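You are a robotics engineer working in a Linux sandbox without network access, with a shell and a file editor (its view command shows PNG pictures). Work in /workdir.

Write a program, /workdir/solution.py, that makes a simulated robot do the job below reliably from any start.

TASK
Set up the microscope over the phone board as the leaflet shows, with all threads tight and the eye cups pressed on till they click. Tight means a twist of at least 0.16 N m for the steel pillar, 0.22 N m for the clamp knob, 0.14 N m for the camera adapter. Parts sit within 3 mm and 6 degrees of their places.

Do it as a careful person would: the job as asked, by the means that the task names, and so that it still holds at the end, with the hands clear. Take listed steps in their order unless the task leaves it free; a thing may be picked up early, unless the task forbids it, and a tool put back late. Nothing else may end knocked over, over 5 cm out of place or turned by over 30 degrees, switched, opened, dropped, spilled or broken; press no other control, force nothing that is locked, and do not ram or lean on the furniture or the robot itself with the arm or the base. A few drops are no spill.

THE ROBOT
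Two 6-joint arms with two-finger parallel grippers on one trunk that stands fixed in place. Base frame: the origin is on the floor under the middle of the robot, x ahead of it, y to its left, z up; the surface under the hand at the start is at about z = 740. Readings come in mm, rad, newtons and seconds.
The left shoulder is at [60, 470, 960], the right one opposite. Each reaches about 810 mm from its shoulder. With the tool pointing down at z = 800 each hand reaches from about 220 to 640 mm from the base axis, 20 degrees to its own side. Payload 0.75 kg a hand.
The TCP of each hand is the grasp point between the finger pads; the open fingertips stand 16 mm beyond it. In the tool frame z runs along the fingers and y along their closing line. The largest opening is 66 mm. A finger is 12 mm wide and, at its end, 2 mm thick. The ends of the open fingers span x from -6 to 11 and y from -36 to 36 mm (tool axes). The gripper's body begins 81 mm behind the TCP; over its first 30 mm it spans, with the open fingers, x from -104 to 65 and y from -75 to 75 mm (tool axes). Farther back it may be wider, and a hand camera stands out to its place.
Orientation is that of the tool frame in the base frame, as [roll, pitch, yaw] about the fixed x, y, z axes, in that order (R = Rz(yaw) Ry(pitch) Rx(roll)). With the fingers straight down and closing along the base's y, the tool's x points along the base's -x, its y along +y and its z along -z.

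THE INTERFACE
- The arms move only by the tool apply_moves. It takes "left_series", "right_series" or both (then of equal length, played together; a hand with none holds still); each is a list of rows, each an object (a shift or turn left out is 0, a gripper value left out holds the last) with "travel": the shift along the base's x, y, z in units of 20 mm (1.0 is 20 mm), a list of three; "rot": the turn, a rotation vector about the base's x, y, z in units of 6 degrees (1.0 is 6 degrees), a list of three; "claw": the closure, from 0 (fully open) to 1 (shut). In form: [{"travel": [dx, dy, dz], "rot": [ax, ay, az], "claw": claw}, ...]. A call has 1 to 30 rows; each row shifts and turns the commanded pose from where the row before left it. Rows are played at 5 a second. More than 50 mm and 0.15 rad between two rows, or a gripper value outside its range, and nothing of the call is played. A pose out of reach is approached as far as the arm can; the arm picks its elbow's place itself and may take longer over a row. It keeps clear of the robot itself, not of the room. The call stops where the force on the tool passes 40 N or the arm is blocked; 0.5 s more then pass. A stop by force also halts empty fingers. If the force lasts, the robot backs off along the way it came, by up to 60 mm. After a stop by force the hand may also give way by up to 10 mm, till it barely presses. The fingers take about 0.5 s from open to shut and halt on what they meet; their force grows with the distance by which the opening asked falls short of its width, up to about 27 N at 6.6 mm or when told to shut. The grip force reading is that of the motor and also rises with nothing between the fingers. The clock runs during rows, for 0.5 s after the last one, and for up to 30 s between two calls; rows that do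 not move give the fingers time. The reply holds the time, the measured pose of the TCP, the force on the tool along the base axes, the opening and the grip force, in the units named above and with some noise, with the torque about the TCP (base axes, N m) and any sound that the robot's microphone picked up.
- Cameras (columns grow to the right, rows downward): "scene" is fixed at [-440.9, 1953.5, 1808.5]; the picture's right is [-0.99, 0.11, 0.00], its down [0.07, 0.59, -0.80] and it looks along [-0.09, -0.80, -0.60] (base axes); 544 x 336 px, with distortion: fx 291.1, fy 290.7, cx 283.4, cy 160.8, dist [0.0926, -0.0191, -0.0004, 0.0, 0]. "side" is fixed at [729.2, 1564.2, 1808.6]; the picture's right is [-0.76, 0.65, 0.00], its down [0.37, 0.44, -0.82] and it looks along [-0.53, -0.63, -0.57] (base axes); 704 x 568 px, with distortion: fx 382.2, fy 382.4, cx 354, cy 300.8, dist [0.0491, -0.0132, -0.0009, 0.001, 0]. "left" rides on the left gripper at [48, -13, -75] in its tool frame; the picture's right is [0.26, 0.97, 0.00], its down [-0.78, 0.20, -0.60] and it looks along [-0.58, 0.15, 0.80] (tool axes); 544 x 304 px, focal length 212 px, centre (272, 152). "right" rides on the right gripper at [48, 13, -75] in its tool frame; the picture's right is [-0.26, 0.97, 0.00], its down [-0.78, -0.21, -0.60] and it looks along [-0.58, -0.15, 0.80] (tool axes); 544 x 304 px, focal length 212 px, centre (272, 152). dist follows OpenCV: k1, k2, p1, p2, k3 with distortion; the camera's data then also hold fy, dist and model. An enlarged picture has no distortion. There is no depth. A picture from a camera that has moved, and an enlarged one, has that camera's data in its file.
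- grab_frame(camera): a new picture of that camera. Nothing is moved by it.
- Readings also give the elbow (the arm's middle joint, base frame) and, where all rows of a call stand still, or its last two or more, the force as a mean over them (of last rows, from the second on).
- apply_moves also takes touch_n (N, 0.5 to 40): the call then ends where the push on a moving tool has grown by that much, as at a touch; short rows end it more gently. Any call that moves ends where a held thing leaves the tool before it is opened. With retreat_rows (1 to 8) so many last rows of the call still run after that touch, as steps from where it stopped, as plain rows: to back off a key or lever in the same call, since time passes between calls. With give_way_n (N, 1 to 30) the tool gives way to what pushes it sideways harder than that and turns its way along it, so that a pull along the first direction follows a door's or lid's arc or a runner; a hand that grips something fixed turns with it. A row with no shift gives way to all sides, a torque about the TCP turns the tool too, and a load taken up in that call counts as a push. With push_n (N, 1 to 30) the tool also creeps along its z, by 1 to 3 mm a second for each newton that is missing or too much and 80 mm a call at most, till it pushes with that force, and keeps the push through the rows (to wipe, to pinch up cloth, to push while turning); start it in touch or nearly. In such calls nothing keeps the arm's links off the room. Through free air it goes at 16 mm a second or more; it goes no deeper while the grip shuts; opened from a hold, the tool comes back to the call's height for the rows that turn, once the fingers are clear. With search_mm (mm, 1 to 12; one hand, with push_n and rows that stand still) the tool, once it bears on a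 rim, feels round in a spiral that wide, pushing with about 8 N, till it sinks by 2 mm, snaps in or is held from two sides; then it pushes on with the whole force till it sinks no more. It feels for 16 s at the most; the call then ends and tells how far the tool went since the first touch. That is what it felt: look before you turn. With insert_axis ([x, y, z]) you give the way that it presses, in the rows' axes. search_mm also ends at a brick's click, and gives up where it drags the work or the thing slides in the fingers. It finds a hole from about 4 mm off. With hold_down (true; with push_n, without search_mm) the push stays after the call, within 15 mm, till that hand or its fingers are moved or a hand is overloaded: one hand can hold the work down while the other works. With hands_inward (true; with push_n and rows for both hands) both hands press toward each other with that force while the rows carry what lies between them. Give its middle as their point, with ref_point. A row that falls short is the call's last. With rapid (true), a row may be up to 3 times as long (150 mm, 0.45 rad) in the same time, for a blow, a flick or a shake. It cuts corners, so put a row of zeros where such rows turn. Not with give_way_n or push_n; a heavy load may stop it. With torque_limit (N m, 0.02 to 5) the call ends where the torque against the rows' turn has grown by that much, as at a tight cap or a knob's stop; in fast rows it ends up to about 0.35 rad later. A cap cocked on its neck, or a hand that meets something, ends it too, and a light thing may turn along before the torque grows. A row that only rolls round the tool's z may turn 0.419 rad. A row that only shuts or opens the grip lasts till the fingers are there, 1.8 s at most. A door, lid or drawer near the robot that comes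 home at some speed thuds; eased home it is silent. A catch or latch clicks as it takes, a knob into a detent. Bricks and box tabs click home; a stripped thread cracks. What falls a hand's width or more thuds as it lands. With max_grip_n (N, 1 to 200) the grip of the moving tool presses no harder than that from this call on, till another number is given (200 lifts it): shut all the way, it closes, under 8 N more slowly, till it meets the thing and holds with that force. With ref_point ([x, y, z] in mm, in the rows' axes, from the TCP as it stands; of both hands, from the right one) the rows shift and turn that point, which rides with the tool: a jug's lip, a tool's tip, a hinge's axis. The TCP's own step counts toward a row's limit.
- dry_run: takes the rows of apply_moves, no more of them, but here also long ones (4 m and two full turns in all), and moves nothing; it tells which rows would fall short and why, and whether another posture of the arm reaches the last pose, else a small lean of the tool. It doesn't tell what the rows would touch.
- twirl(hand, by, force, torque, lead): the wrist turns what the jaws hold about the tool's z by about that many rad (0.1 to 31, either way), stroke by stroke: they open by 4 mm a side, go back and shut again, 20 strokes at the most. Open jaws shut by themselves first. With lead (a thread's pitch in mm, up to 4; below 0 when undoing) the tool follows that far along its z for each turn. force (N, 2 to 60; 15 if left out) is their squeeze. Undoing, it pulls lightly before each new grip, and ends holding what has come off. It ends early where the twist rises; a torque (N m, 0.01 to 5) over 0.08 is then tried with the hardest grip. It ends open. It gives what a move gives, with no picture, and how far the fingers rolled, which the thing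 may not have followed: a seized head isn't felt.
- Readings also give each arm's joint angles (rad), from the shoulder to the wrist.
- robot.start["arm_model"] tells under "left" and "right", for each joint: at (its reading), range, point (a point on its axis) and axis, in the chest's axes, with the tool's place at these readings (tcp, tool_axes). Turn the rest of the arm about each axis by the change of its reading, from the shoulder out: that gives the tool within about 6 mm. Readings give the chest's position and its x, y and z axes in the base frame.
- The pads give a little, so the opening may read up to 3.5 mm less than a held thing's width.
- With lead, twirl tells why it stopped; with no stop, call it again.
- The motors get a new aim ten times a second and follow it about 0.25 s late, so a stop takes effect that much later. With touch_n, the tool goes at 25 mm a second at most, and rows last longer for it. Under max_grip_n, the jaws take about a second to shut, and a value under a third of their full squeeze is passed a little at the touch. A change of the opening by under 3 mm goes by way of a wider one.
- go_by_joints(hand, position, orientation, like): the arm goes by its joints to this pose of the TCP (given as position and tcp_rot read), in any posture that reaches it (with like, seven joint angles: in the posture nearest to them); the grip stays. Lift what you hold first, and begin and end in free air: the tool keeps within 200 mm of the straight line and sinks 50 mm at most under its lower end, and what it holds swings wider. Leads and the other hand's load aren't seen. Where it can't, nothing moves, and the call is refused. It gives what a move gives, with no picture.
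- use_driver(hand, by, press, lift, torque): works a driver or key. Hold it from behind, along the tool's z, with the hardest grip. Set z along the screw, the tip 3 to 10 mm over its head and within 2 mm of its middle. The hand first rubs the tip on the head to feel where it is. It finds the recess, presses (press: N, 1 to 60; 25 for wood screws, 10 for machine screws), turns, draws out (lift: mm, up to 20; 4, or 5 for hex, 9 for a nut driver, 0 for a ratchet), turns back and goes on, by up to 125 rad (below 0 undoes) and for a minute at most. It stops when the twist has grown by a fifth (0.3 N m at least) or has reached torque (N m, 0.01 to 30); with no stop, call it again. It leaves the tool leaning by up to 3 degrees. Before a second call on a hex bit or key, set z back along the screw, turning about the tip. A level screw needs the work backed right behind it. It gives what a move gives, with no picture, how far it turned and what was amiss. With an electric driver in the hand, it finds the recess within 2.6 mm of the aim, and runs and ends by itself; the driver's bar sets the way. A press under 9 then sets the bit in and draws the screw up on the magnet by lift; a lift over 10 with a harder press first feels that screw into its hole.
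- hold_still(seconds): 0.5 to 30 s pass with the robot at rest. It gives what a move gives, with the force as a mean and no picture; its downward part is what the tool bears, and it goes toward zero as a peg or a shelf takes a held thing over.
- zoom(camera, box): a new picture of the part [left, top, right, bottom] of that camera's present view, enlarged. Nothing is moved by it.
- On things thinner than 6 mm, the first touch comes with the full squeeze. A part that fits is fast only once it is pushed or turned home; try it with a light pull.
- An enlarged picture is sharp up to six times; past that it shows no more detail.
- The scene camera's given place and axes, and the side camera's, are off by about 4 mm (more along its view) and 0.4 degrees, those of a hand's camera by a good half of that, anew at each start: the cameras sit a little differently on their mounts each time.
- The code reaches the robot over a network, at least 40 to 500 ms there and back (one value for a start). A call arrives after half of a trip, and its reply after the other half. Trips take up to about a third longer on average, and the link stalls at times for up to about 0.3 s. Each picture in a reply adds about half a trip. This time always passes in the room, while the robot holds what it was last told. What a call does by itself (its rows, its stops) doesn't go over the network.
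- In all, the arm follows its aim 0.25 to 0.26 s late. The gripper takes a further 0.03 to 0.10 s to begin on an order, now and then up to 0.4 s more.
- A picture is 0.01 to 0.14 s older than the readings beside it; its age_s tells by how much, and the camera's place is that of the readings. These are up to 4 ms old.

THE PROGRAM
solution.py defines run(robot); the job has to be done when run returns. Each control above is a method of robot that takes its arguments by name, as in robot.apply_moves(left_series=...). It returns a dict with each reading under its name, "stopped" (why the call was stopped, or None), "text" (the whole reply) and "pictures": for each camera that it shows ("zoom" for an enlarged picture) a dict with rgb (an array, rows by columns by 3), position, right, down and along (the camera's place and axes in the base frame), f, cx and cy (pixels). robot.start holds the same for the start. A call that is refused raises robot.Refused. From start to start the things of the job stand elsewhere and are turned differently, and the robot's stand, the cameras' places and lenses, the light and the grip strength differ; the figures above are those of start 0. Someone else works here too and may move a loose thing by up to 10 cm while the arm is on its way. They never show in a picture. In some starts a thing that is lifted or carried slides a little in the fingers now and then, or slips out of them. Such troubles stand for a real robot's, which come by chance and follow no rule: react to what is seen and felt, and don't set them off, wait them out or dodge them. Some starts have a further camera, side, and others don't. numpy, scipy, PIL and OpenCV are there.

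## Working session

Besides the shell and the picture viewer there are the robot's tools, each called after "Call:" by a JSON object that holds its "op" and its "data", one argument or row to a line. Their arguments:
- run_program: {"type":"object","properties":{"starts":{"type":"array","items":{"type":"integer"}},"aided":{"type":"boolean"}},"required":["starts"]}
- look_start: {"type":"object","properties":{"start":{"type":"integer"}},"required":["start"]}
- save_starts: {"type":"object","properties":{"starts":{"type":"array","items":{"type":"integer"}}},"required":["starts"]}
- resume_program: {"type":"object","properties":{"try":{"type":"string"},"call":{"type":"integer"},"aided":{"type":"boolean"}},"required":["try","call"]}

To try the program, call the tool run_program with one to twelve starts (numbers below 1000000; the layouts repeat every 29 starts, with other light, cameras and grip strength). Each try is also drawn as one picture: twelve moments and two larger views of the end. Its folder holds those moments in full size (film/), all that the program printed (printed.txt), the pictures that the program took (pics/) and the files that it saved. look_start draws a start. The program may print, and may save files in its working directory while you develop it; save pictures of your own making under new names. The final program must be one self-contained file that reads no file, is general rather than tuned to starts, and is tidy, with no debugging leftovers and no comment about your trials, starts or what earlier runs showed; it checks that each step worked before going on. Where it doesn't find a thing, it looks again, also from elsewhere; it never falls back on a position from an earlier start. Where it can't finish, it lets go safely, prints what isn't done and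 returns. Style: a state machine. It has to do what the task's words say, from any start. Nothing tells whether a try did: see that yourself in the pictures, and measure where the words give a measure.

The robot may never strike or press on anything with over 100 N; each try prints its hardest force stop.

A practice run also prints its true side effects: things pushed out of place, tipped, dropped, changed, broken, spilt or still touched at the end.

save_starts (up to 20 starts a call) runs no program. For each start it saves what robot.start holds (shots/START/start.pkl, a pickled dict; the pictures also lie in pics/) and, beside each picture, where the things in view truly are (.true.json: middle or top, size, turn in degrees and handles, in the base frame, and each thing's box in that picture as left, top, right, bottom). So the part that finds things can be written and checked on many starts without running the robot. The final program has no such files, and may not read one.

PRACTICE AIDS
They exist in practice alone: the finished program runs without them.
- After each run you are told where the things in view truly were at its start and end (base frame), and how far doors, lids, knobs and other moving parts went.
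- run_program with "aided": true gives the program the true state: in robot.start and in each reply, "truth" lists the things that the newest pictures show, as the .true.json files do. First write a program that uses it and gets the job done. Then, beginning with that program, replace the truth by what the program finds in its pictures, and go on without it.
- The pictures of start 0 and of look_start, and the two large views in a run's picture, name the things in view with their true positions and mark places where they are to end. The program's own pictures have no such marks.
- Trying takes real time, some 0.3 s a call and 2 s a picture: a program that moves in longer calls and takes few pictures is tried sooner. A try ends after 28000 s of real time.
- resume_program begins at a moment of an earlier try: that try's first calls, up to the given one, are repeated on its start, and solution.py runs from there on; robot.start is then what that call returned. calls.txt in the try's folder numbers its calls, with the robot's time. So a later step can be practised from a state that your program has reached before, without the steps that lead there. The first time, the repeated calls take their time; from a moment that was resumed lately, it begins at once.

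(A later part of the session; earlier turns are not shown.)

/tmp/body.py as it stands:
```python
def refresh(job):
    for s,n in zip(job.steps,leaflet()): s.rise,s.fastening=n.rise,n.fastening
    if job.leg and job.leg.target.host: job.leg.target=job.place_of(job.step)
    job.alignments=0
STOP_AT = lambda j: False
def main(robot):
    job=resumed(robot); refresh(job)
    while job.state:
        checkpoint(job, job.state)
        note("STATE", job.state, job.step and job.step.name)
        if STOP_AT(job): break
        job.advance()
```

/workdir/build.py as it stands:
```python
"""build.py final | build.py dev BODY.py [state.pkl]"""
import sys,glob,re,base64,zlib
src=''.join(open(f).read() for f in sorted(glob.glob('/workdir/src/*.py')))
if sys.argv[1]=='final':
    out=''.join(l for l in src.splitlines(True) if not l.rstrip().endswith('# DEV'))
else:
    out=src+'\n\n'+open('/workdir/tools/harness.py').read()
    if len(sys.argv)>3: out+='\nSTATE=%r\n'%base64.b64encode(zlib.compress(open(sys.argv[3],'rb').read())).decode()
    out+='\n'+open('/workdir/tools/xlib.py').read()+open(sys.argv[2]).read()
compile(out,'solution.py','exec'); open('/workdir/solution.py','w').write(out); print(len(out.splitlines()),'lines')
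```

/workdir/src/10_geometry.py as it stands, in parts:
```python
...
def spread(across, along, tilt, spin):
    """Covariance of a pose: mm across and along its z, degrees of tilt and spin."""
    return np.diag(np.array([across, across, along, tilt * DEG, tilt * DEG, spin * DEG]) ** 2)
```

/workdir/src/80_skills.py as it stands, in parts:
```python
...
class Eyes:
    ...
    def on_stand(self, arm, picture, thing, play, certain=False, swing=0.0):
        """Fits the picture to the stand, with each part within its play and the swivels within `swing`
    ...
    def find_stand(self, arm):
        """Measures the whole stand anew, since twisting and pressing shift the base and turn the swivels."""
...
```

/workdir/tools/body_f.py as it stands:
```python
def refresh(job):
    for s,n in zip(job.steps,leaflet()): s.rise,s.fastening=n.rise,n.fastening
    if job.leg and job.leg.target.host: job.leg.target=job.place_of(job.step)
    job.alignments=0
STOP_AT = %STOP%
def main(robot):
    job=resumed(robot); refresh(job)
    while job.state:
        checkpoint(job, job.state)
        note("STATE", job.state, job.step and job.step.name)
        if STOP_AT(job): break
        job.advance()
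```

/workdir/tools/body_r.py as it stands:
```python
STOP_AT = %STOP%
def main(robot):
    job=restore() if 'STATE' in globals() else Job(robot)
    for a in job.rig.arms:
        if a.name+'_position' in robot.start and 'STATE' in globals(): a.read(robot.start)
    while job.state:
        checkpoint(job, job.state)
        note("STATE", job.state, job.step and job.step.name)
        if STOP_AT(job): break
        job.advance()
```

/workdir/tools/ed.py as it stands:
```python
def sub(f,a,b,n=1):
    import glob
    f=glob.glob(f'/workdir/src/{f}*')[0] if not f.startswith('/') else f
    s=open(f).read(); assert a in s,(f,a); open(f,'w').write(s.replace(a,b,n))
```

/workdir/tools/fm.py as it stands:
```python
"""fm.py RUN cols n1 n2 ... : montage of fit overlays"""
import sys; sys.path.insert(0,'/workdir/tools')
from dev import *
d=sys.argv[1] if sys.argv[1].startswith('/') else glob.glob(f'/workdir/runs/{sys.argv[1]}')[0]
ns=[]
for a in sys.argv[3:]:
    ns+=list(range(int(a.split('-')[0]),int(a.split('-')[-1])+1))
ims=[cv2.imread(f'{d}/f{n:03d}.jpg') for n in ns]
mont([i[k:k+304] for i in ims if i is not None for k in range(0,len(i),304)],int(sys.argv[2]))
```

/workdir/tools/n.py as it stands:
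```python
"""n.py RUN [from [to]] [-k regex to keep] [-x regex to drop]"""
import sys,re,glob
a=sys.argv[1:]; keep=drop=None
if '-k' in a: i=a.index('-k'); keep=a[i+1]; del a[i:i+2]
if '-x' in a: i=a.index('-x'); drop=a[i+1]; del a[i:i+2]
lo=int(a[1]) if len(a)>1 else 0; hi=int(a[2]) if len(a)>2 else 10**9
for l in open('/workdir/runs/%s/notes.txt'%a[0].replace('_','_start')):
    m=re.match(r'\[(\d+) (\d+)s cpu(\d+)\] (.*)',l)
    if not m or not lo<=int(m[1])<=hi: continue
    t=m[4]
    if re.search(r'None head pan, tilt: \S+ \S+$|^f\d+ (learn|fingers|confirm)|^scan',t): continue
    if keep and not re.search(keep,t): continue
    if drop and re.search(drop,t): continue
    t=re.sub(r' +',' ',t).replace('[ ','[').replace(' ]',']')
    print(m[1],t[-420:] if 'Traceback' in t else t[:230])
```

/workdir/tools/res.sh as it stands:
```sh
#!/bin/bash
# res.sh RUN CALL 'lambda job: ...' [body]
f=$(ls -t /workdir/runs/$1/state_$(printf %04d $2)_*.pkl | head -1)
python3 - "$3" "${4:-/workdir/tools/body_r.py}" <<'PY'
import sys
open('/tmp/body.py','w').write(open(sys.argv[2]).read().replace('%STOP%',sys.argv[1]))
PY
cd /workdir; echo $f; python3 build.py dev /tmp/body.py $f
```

```bash
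cd /workdir && python3 tools/n.py 032_9 | cut -c1-260 | head -5; python3 tools/fm.py 032_start9 1 1
```

```text
787 STATE check camera adapter
788 f001 stand camera adapter 0.82 0.53 of 99 arm [-1.36 2.25 -1.11 0.14 -0.05 0.44] play [2.3 -2.42 2.09 -0.06 0.83 0.] swivel [0.39 -2.5]
788 CHECK camera adapter [2.3 -2.42 2.09 -0.06 0.83 0.] [([464.0, -128.0, 979.0], 75.0, 0, [962.0, 996.0])] [([491.0, -123.0, 898.0], -86.0, 0, [877.0, 918.0])] [([440.0, -124.0, 914.0], -98.0, 0, [850.0, 979.0])]
788 ): File "solution.py", line 2548, in run try: main(Logged(robot)) ~~~~^^^^^^^^^^^^^^^ File "solution.py", line 2582, in main job.advance() ~~~~~~~~~~~^^ File "solution.py", line 2248, in advance self.state = getattr(self, self.state)() ~~~~~~~~~~~~~~~~~~~~
```

View /tmp/m.png

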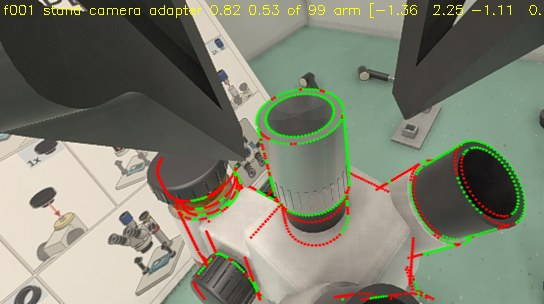

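```bash
cd /workdir && cat > /tmp/e3.py <<'EOF'
from ed import sub
sub('90','''        _, seat = eyes.on_stand(leg.arm, picture, leg.thing, spread(1.5, 3, 2, 3), swing=4.0 * bool(leg.target.catch))
''','''        if leg.target.catch:
            eyes.find_stand(leg.arm)
        _, seat = eyes.on_stand(leg.arm, picture, leg.thing, spread(1.5, 3, 2, 3))
''')
sub('90','''        if leg.target.catch:
            eyes.find_stand(leg.arm)
        return "plan"
''','''        return "plan"
''')
EOF
tools/py /tmp/e3.py; tools/res.sh 031_start9 787 'lambda j: False' tools/body_f.py
```

```text
/workdir/runs/031_start9/state_0787_check.pkl
2582 lines
```

Call:
{"op": "resume_program", "data": {
  "try": "031_start9",
  "call": 787,
  "aided": true
}}

```text
start 9: the program ran to its end; ended at 1591 s after 143 calls; force stops 0; side effects: ms cup0 is still touched; picture: runs/033_start9/film.png
truly, at the start (base frame, mm): stage mat middle [433.0, 326.0, 745.0], turned 103.0 degrees; phone board middle [293.0, 270.0, 754.0], turned -72.0 degrees; red collar middle [425.0, 175.0, 752.0], turned -176.0 degrees; focus arm middle [329.0, 74.0, 760.0], turned 161.0 degrees; brass washer middle [216.0, 25.0, 742.0], turned -156.0 degrees; microscope head middle [438.0, -308.0, 804.0], turned -5.0 degrees; eyepiece middle [247.0, -284.0, 765.0], turned -82.0 degrees; eyepiece middle [343.0, -411.0, 765.0], turned -22.0 degrees; blue camera middle [338.0, -263.0, 767.0], turned -22.0 degrees; spot lamp middle [709.0, -436.0, 748.0], turned 52.0 degrees; spot lamp middle [618.0, -514.0, 748.0], turned 91.0 degrees; steel pillar middle [626.0, 179.0, 826.0], turned 104.0 degrees; clamp knob middle [493.0, 181.0, 751.0], turned -163.0 degrees; eye cup middle [282.0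, -177.0, 748.0], turned 107.0 degrees; eye cup middle [358.0, -505.0, 748.0], turned -89.0 degrees; camera adapter middle [407.0, -432.0, 757.0], turned 68.0 degrees
truly, at the end (base frame, mm): stage mat middle [433.0, 326.0, 745.0], turned 103.0 degrees; phone board middle [293.0, 270.0, 754.0], turned -72.0 degrees; red collar middle [543.0, -119.0, 865.0], turned 138.0 degrees; focus arm middle [491.0, -118.0, 898.0], turned -91.0 degrees; brass washer middle [543.0, -119.0, 920.0], turned 50.0 degrees; microscope head middle [441.0, -120.0, 914.0], turned -80.0 degrees; eyepiece middle [415.0, -157.0, 973.0], turned 179.0 degrees; eyepiece middle [404.0, -95.0, 972.0], turned -125.0 degrees; blue camera middle [464.0, -117.0, 1003.0], turned -100.0 degrees; spot lamp middle [709.0, -436.0, 748.0], turned 52.0 degrees; spot lamp middle [620.0, -513.0, 748.0], turned 92.0 degrees; steel pillar middle [543.0, -119.0, 845.0], turned -63.0 degrees; clamp knob middle [543.0, -119.0, 934.0], turned -55.0 degrees; eye cup middle [399.0, -159.0, 995.0], turned -136.0 degrees; eye cup middle [358.0, -505.0, 748.0], turned -89.0 degrees; camera adapter middle [465.0, -117.0, 979.0], turned 93.0 degrees
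^^
  File "solution.py", line 2075, in press
    raise Trouble(f"the {leg.thing.name} does not click")
<run_path>.Trouble: the eye cup does not click
```

```bash
cd /workdir && python3 tools/n.py 033_9 -x 'STATE|close' | cut -c1-230 | head -120
```

```text
790 sync [-0.19 -1.4 1.03] [-1.45 -2.11 -2.29]
791 f001 stand base 0.81 0.73 of 130 arm [1.26 1.44 1.15 0.02 -0.23 0.13] play [0.65 7.8 0.05 -0.01 -0.01 -2.09] swivel [7.41 -12.95]
791 f002 stand base 0.81 0.74 of 130 arm [0.99 0.34 1.18 -0.05 -0.22 0.04] play [0.01 0.2 0.04 -0.01 -0.01 -0.07] swivel [0.24 -0.21]
791 f003 stand camera adapter 0.82 0.75 of 98 arm [-0.22 0.37 -0.01 -0.06 -0.1 0.01] play [-0.36 0.13 0.67 -0.06 0.26 0.] swivel [-0.72 0.76]
791 CHECK camera adapter [-0.36 0.13 0.67 -0.06 0.26 0.] [([464.0, -128.0, 979.0], 75.0, 0, [962.0, 996.0])] [([491.0, -123.0, 898.0], -86.0, 0, [877.0, 918.0])] [([440.0, -124.0, 914.0], -98.0, 0, [850.0, 979.0])]
791 guide right 55.20 12 4 0.63
793 sync [-1.39 0.7 -0.89] [0.3 -0.86 -0.11]
794 f004 stand microscope head 0.69 0.74 of 170 arm [-0.13 0.6 -0.12 0.15 -0. -0.05] play [-0.14 0.09 0.16 0.07 -0.49 -0.39] swivel [0.34 -0.39]
799  align 0.00 [1.18 -7.78 0.29] [-0.69 0.22 -1.03] [-6. -7.8 2.2]
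800  align 1.50 [1.09 -6.75 0.39] [-0.46 0.34 -0.98] [-8.8 -10.5 1.9]
801  align 3.00 [0.92 -5.5 0.16] [-0.41 0.22 -0.91] [-3.5 -8.1 1.5]
802  align 4.50 [0.56 -3.24 0.43] [-0.07 0.22 -0.78] [-3.5 -10.9 0.2]
803  align 6.00 [0.49 -1.43 0.39] [0.1 0.16 -0.63] [-6.1 -14.7 1.4]
804  align 7.00 [0.41 0.71 0.25] [0.21 0.04 -0.55] [-1.3 -11.4 0.3]
805  align -0.50 [0.09 0.53 0.26] [0.1 0.05 -0.17] [2. 3.3 -3.7]
806  align -0.87 [0.2 0.07 0.27] [-0.01 0.05 -0.2] [6.5 6.9 -1.5]
810 sync [-0.51 -0.2 -0.41] [-0.64 -0.34 0.71]
811 f005 stand base 0.88 0.78 of 138 arm [0.3 0.15 0.03 0.03 -0.06 0.] play [0.13 -0.04 -0. 0. -0.01 0.1] swivel [0.21 -0.41]
811 f006 stand base 0.88 0.78 of 138 arm [0.29 0.15 0.02 0.03 -0.06 0.] play [0. -0. -0.01 0. -0.01 0.] swivel [-0. -0.]
811 ALIGNED 0.33 [-1.2503519282432645, -1.659096034334656] [] [([491.0, -118.0, 898.0], -91.0, 0, [878.0, 918.0])] [([440.0, -117.0, 915.0], -91.0, 0, [851.0, 979.0])]
811 plan blue camera right tilt 25 hold 4 total 0.51 pick 0.10 put 0.29 stop 0 [463.46 -117.99 977.3]
813 sync [0.1 -0.5 0.] [-0.24 -0.74 -2.18]
814 f007 table blue camera 0.93 [0.89 0.58 0.83 -0.19 0.01 -0.]
822 lifted lag [-1.39 4.95 -4.56 -1.27 1.03 0.25] [2.6 1.4 -3.6]
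823 f008 hand blue camera 0.93 [-0.08 -0.14 0.4 -0.09 -0.15 0.] open 36.50
823 sights [46.17 7.37 56.39 58.16 0. 53.92 54.03]
825 sync [-1.21 0.78 -2.83] [-2.94 1.54 -2.01]
826 f009 hand blue camera 0.84 [-0.41 -0.02 -0.47 -0.03 0.33 0.] open 36.50
826 f010 stand camera adapter 0.77 0.74 of 66 arm [-0.82 0.42 0.3 0.09 -0.03 0.12] play [-0.04 0.04 0.02 -0. 0. -0.] swivel [0.24 -0.5]
827 try 0 [0. 0.] [0.05 0.96 25.]
828  feed 0.00 [-0.54 -0.05 15.02] [-0.01 0.13 0.04] [4.4 4.1 0.3] 36.50
829  feed 0.00 [-0.02 -0.18 13.41] [-0.01 0.07 0.16] [2.9 2.1 0.6] 36.50
830  feed 0.00 [0.49 0.2 1.1] [-0.01 0.05 0.21] [1.4 1.7 -0.2] 36.50
831  feed 0.00 [0.02 0.12 0.91] [-0. 0.15 0.21] [1.6 1.3 0.8] 36.50
832  feed 3.50 [-0.7 0.08 -1.08] [-0. 0.16 0.04] [-0.5 0.3 4.6] 36.50
833  feed 3.50 [-0.37 0.08 -1.18] [-0. 0.11 0.04] [-2. -1. 4.2] 36.50
836 f011 stand blue camera 0.94 0.86 of 105 arm [-0.16 -0.06 0.18 0.08 -0.09 0.03] play [-0.4 -0.03 -1.02 -0.15 0.38 -0.] swivel [0.02 0.25]
836 CHECK blue camera [-0.4 -0.03 -1.02 -0.15 0.38 -0.] [([464.0, -117.0, 1003.0], -111.0, 0, [976.0, 1030.0])] [([491.0, -118.0, 898.0], -91.0, 0, [877.0, 918.0])] [([440.0, -117.0, 914.0], -91.0, 0, [850.0, 979.0])]
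836 plan eyepiece right tilt 15 hold 3 total 0.71 pick 0.15 put 0.52 stop 0 [420.83 -85.96 954.09]
839 sync [-0.48 -0.1 -0.29] [-0.06 0.44 -0.13]
840 f012 table eyepiece 0.86 [-0.5 -0.72 0.03 0.14 0.16 -0.]
849 lifted lag [0.61 5.21 -1.65 2.07 -0.21 -0.47] [0.2 -0.8 -3.1]
850 f013 hand eyepiece 0.79 [-0.83 -0.2 0.79 -0. 0.08 -0.] open 28.70
850 sights [76.61 77.58 0. 65.02 90.36 0. 43.26]
853 sync [-1.49 -0.11 -1.59] [0.74 0.33 -3.24]
854 f014 hand eyepiece 0.81 [0.04 0.04 -0.18 0.03 -0.02 -0.] open 28.70
854 f015 stand microscope head 0.71 0.80 of 123 arm [0.78 -0.57 -0.19 -0.09 -0.02 0.01] play [0.02 0.04 -0.04 -0.08 -0.11 0.72] swivel [-0.28 0.71]
857 try 0 [0. 0.] [0.18 0.69 23.38]
858  feed 0.00 [1.35 -0.5 19.03] [0.07 0.03 0.01] [-0.3 -1.4 0.] 28.70
859  feed 0.00 [0.38 0.4 16.78] [0.01 0.03 0.] [-2.6 -2.4 -0.4] 28.70
860  feed 0.00 [0.73 -0.35 13.99] [0.11 0.07 -0.07] [-2.2 -1.4 0.4] 28.70
861  feed 0.00 [0.57 -1.31 -0.37] [-0.16 0.29 0.15] [-2. -2.8 2.2] 28.70
862  feed 0.00 [0.25 -0.34 -0.32] [-0.05 0.15 0.14] [-0.9 0. 0.2] 28.70
863  feed 3.50 [0.22 -0.11 -0.62] [-0.09 0.05 0.1] [-4. 2.2 6.2] 28.70
866 f016 stand eyepiece 0.89 0.84 of 116 arm [0.22 -0.37 -0.21 -0.04 0.04 0.] play [-0.74 0.67 -1.19 0.24 0.4 -0.] swivel [-0.35 -0.96]
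866 CHECK eyepiece [-0.74 0.67 -1.19 0.24 0.4 -0.] [([247.0, -284.0, 765.0], -82.0, 0, [740.0, 790.0]), ([409.0, -84.0, 973.0], -137.0, 35, [940.0, 1005.0])] [([491.0, -118.0, 898.0], -91.0, 0, [877.0, 918.0])] [([441.0, -116.0, 9
866 plan eyepiece right tilt 15 hold 3 total 0.89 pick 0.22 put 0.62 stop 0 [419.45 -147.33 954.09]
868 sync [-1.5 -1.31 -0.89] [-0.85 -0.26 -0.93]
869 f017 table eyepiece 0.83 [0.22 0.8 -0.83 -0.13 0.16 -0.]
876 lifted lag [0.67 3.28 -3.06 -0.63 4.65 8.39] [0.2 -0.9 -3.5]
877 f018 hand eyepiece 0.81 [-0.02 -0.07 0.03 0.23 0.39 -0.] open 28.70
877 sights [111.18 67.65 103.6 102.77 36.25 85.94 98.64]
879 sync [1.19 0.82 -0.18] [0.37 -1. -3.8]
880 f019 hand eyepiece 0.80 [-0.43 0.03 0.31 0.07 0.07 -0.] open 28.70
880 f020 stand microscope head 0.74 0.75 of 173 arm [0.3 0.83 -0.12 0.09 -0.07 0.07] play [0.05 -0.01 -0.02 -0.04 -0.18 -0.59] swivel [0.32 -0.59]
882 try 0 [0. 0.] [-0.2 0.25 26.32]
883  feed 0.00 [-0.33 1.49 18.48] [0.2 0. 0.09] [-0.8 -0.7 4.2] 28.70
884  feed 0.00 [-0.75 0.27 14.94] [0.03 0.26 0.42] [-1.6 -2. 0.6] 28.70
885  feed 0.00 [0.53 0.21 -0.19] [0.31 -0.11 0.02] [-1.8 -0.8 2.8] 28.70
886  feed 0.00 [0.13 0.24 -0.29] [0.15 0.02 0.07] [-2.6 -3. 3.1] 28.70
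887  feed 3.50 [0.58 -0.2 -0.7] [0.02 -0.12 -0.29] [-4.6 -0.1 8.4] 28.70
890 f021 stand eyepiece 0.84 0.78 of 115 arm [0.16 0.33 -0.44 0.05 -0.06 -0.05] play [0.38 0.71 -1.18 0.28 -0.27 0.] swivel [-0.09 0.11]
890 CHECK eyepiece [0.38 0.71 -1.18 0.28 -0.27 0.] [([406.0, -146.0, 972.0], 168.0, 35, [942.0, 1003.0]), ([409.0, -84.0, 972.0], -137.0, 35, [940.0, 1005.0])] [([491.0, -118.0, 898.0], -91.0, 0, [877.0, 918.0])] [([441.0, -116.0,
890 plan eye cup right tilt 0 hold 3 total 1.11 pick 0.81 put 0.30 stop 0 [394.45 -145.85 990.13]
892 sync [2.68 -0.58 -0.1] [-0.39 -0.64 -1.52]
893 f022 table eye cup 0.93 [-1.48 1.13 0.37 -0.11 -0.04 -0.]
900 lifted lag [0.16 2.82 -1.64 -0.09 1.69 -1.81] [0.8 2.3 -2.4]
901 f023 hand eye cup 0.81 [0.81 -0.17 1.54 0.11 -0.55 0.] open 34.10
901 sights [51.84 21.95 8.65 72.57 24.94 0. 66.55]
903 sync [0.6 -0.29 0.11] [-0.08 -0.21 -3.9]
904 f024 hand eye cup 0.76 [0.08 0.03 -0.05 0.06 0.01 0.] open 34.10
904 f025 stand eyepiece 0.68 0.77 of 92 arm [0.01 -0.18 -0.09 0.1 0.03 0.01] play [-0.15 0.08 -0.06 0. -0.04 0.] swivel [-0.21 0.26]
906 try 0 [0. 0.] [-0.49 0.54 10.11]
907  feed 0.00 [0.23 2.25 5.56] [0.05 -0.07 0.06] [-4.5 -1.4 3.3] 34.10
908  feed 3.50 [0.58 1.71 5.] [0.01 -0.22 0.09] [-7.3 -1.4 9.3] 34.10
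909  feed 7.00 [-0.04 0.45 4.53] [-0.01 -0.05 0.03] [-11.1 -3.6 11.3] 34.10
912 sync [-0.2 -0.11 1.] [0.8 -0.77 -0.4]
913 f026 hand eye cup 0.77 [0.01 -0. -0.01 0.04 -0.04 -0.] open 34.10
913 f027 stand eyepiece 0.66 0.76 of 93 arm [0.1 -0.08 -0.17 0.1 0.04 0.] play [-0.15 0.03 -0.04 0. -0.05 0.] swivel [-0.05 0.82]
914 try 1 [-0.55 0.51] [-0.68 0.58 9.32]
915  feed 0.00 [0.1 2.02 5.72] [0.26 0.12 -0.07] [-3.1 -2. 2.4] 34.10
916  feed 3.50 [0.18 1.82 5.6] [0.16 0.05 0.03] [-5.3 0.8 5.6] 34.10
917  feed 7.00 [-0.43 0.56 5.15] [-0.04 -0.12 0.07] [-7.3 -0.9 8.5] 34.10
920 try 2 [0.09 -1.06] [-0.8 0.71 9.74]
921  feed 0.00 [0.29 1.02 4.89] [0.24 0.19 -0.16] [-2. -1.1 2.3] 34.10
922  feed 0.00 [0.7 -0.04 4.2] [0.2 -0.02 -0.16] [0.5 1.8 0.9] 34.10
923 REPLY apply_moves None heard: snap
923  feed 3.50 [0.14 -0.58 -0.42] [0.27 -0.01 -0.14] [-1.9 0.3 3.9] 34.10
924  feed 3.50 [-0.91 -0.49 -0.7] [0.02 0.23 0.01] [-4.2 -1.1 6.2] 34.10
925 press 4 [-0.62 -0.27 -0.69] [-3.6 -0.9 6.3] []
926 press 8 [-0.63 -0.41 -1.04] [-9.5 -0.6 10.6] []
927 press 12 [-0.78 -0.59 -1.16] [-10.1 -0.9 11.9] []
928 press 16 [-1.42 -1.08 -1.62] [-13.6 0.6 14.7] []
929 press 20 [-8.39 -7.82 -6.69] [-14.2 0.1 18.6] []
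930 press 24 [-10.02 -8.64 -7.35] [-17.2 -2.3 17.5] []
930 ^^^^^^ File "solution.py", line 2582, in main job.advance() ~~~~~~~~~~~^^ File "solution.py", line 2248, in advance self.state = getattr(self, self.state)() ~~~~~~~~~~~~~~~~~~~~~~~~~^^ File "solution.py", line 2427, in press s
```

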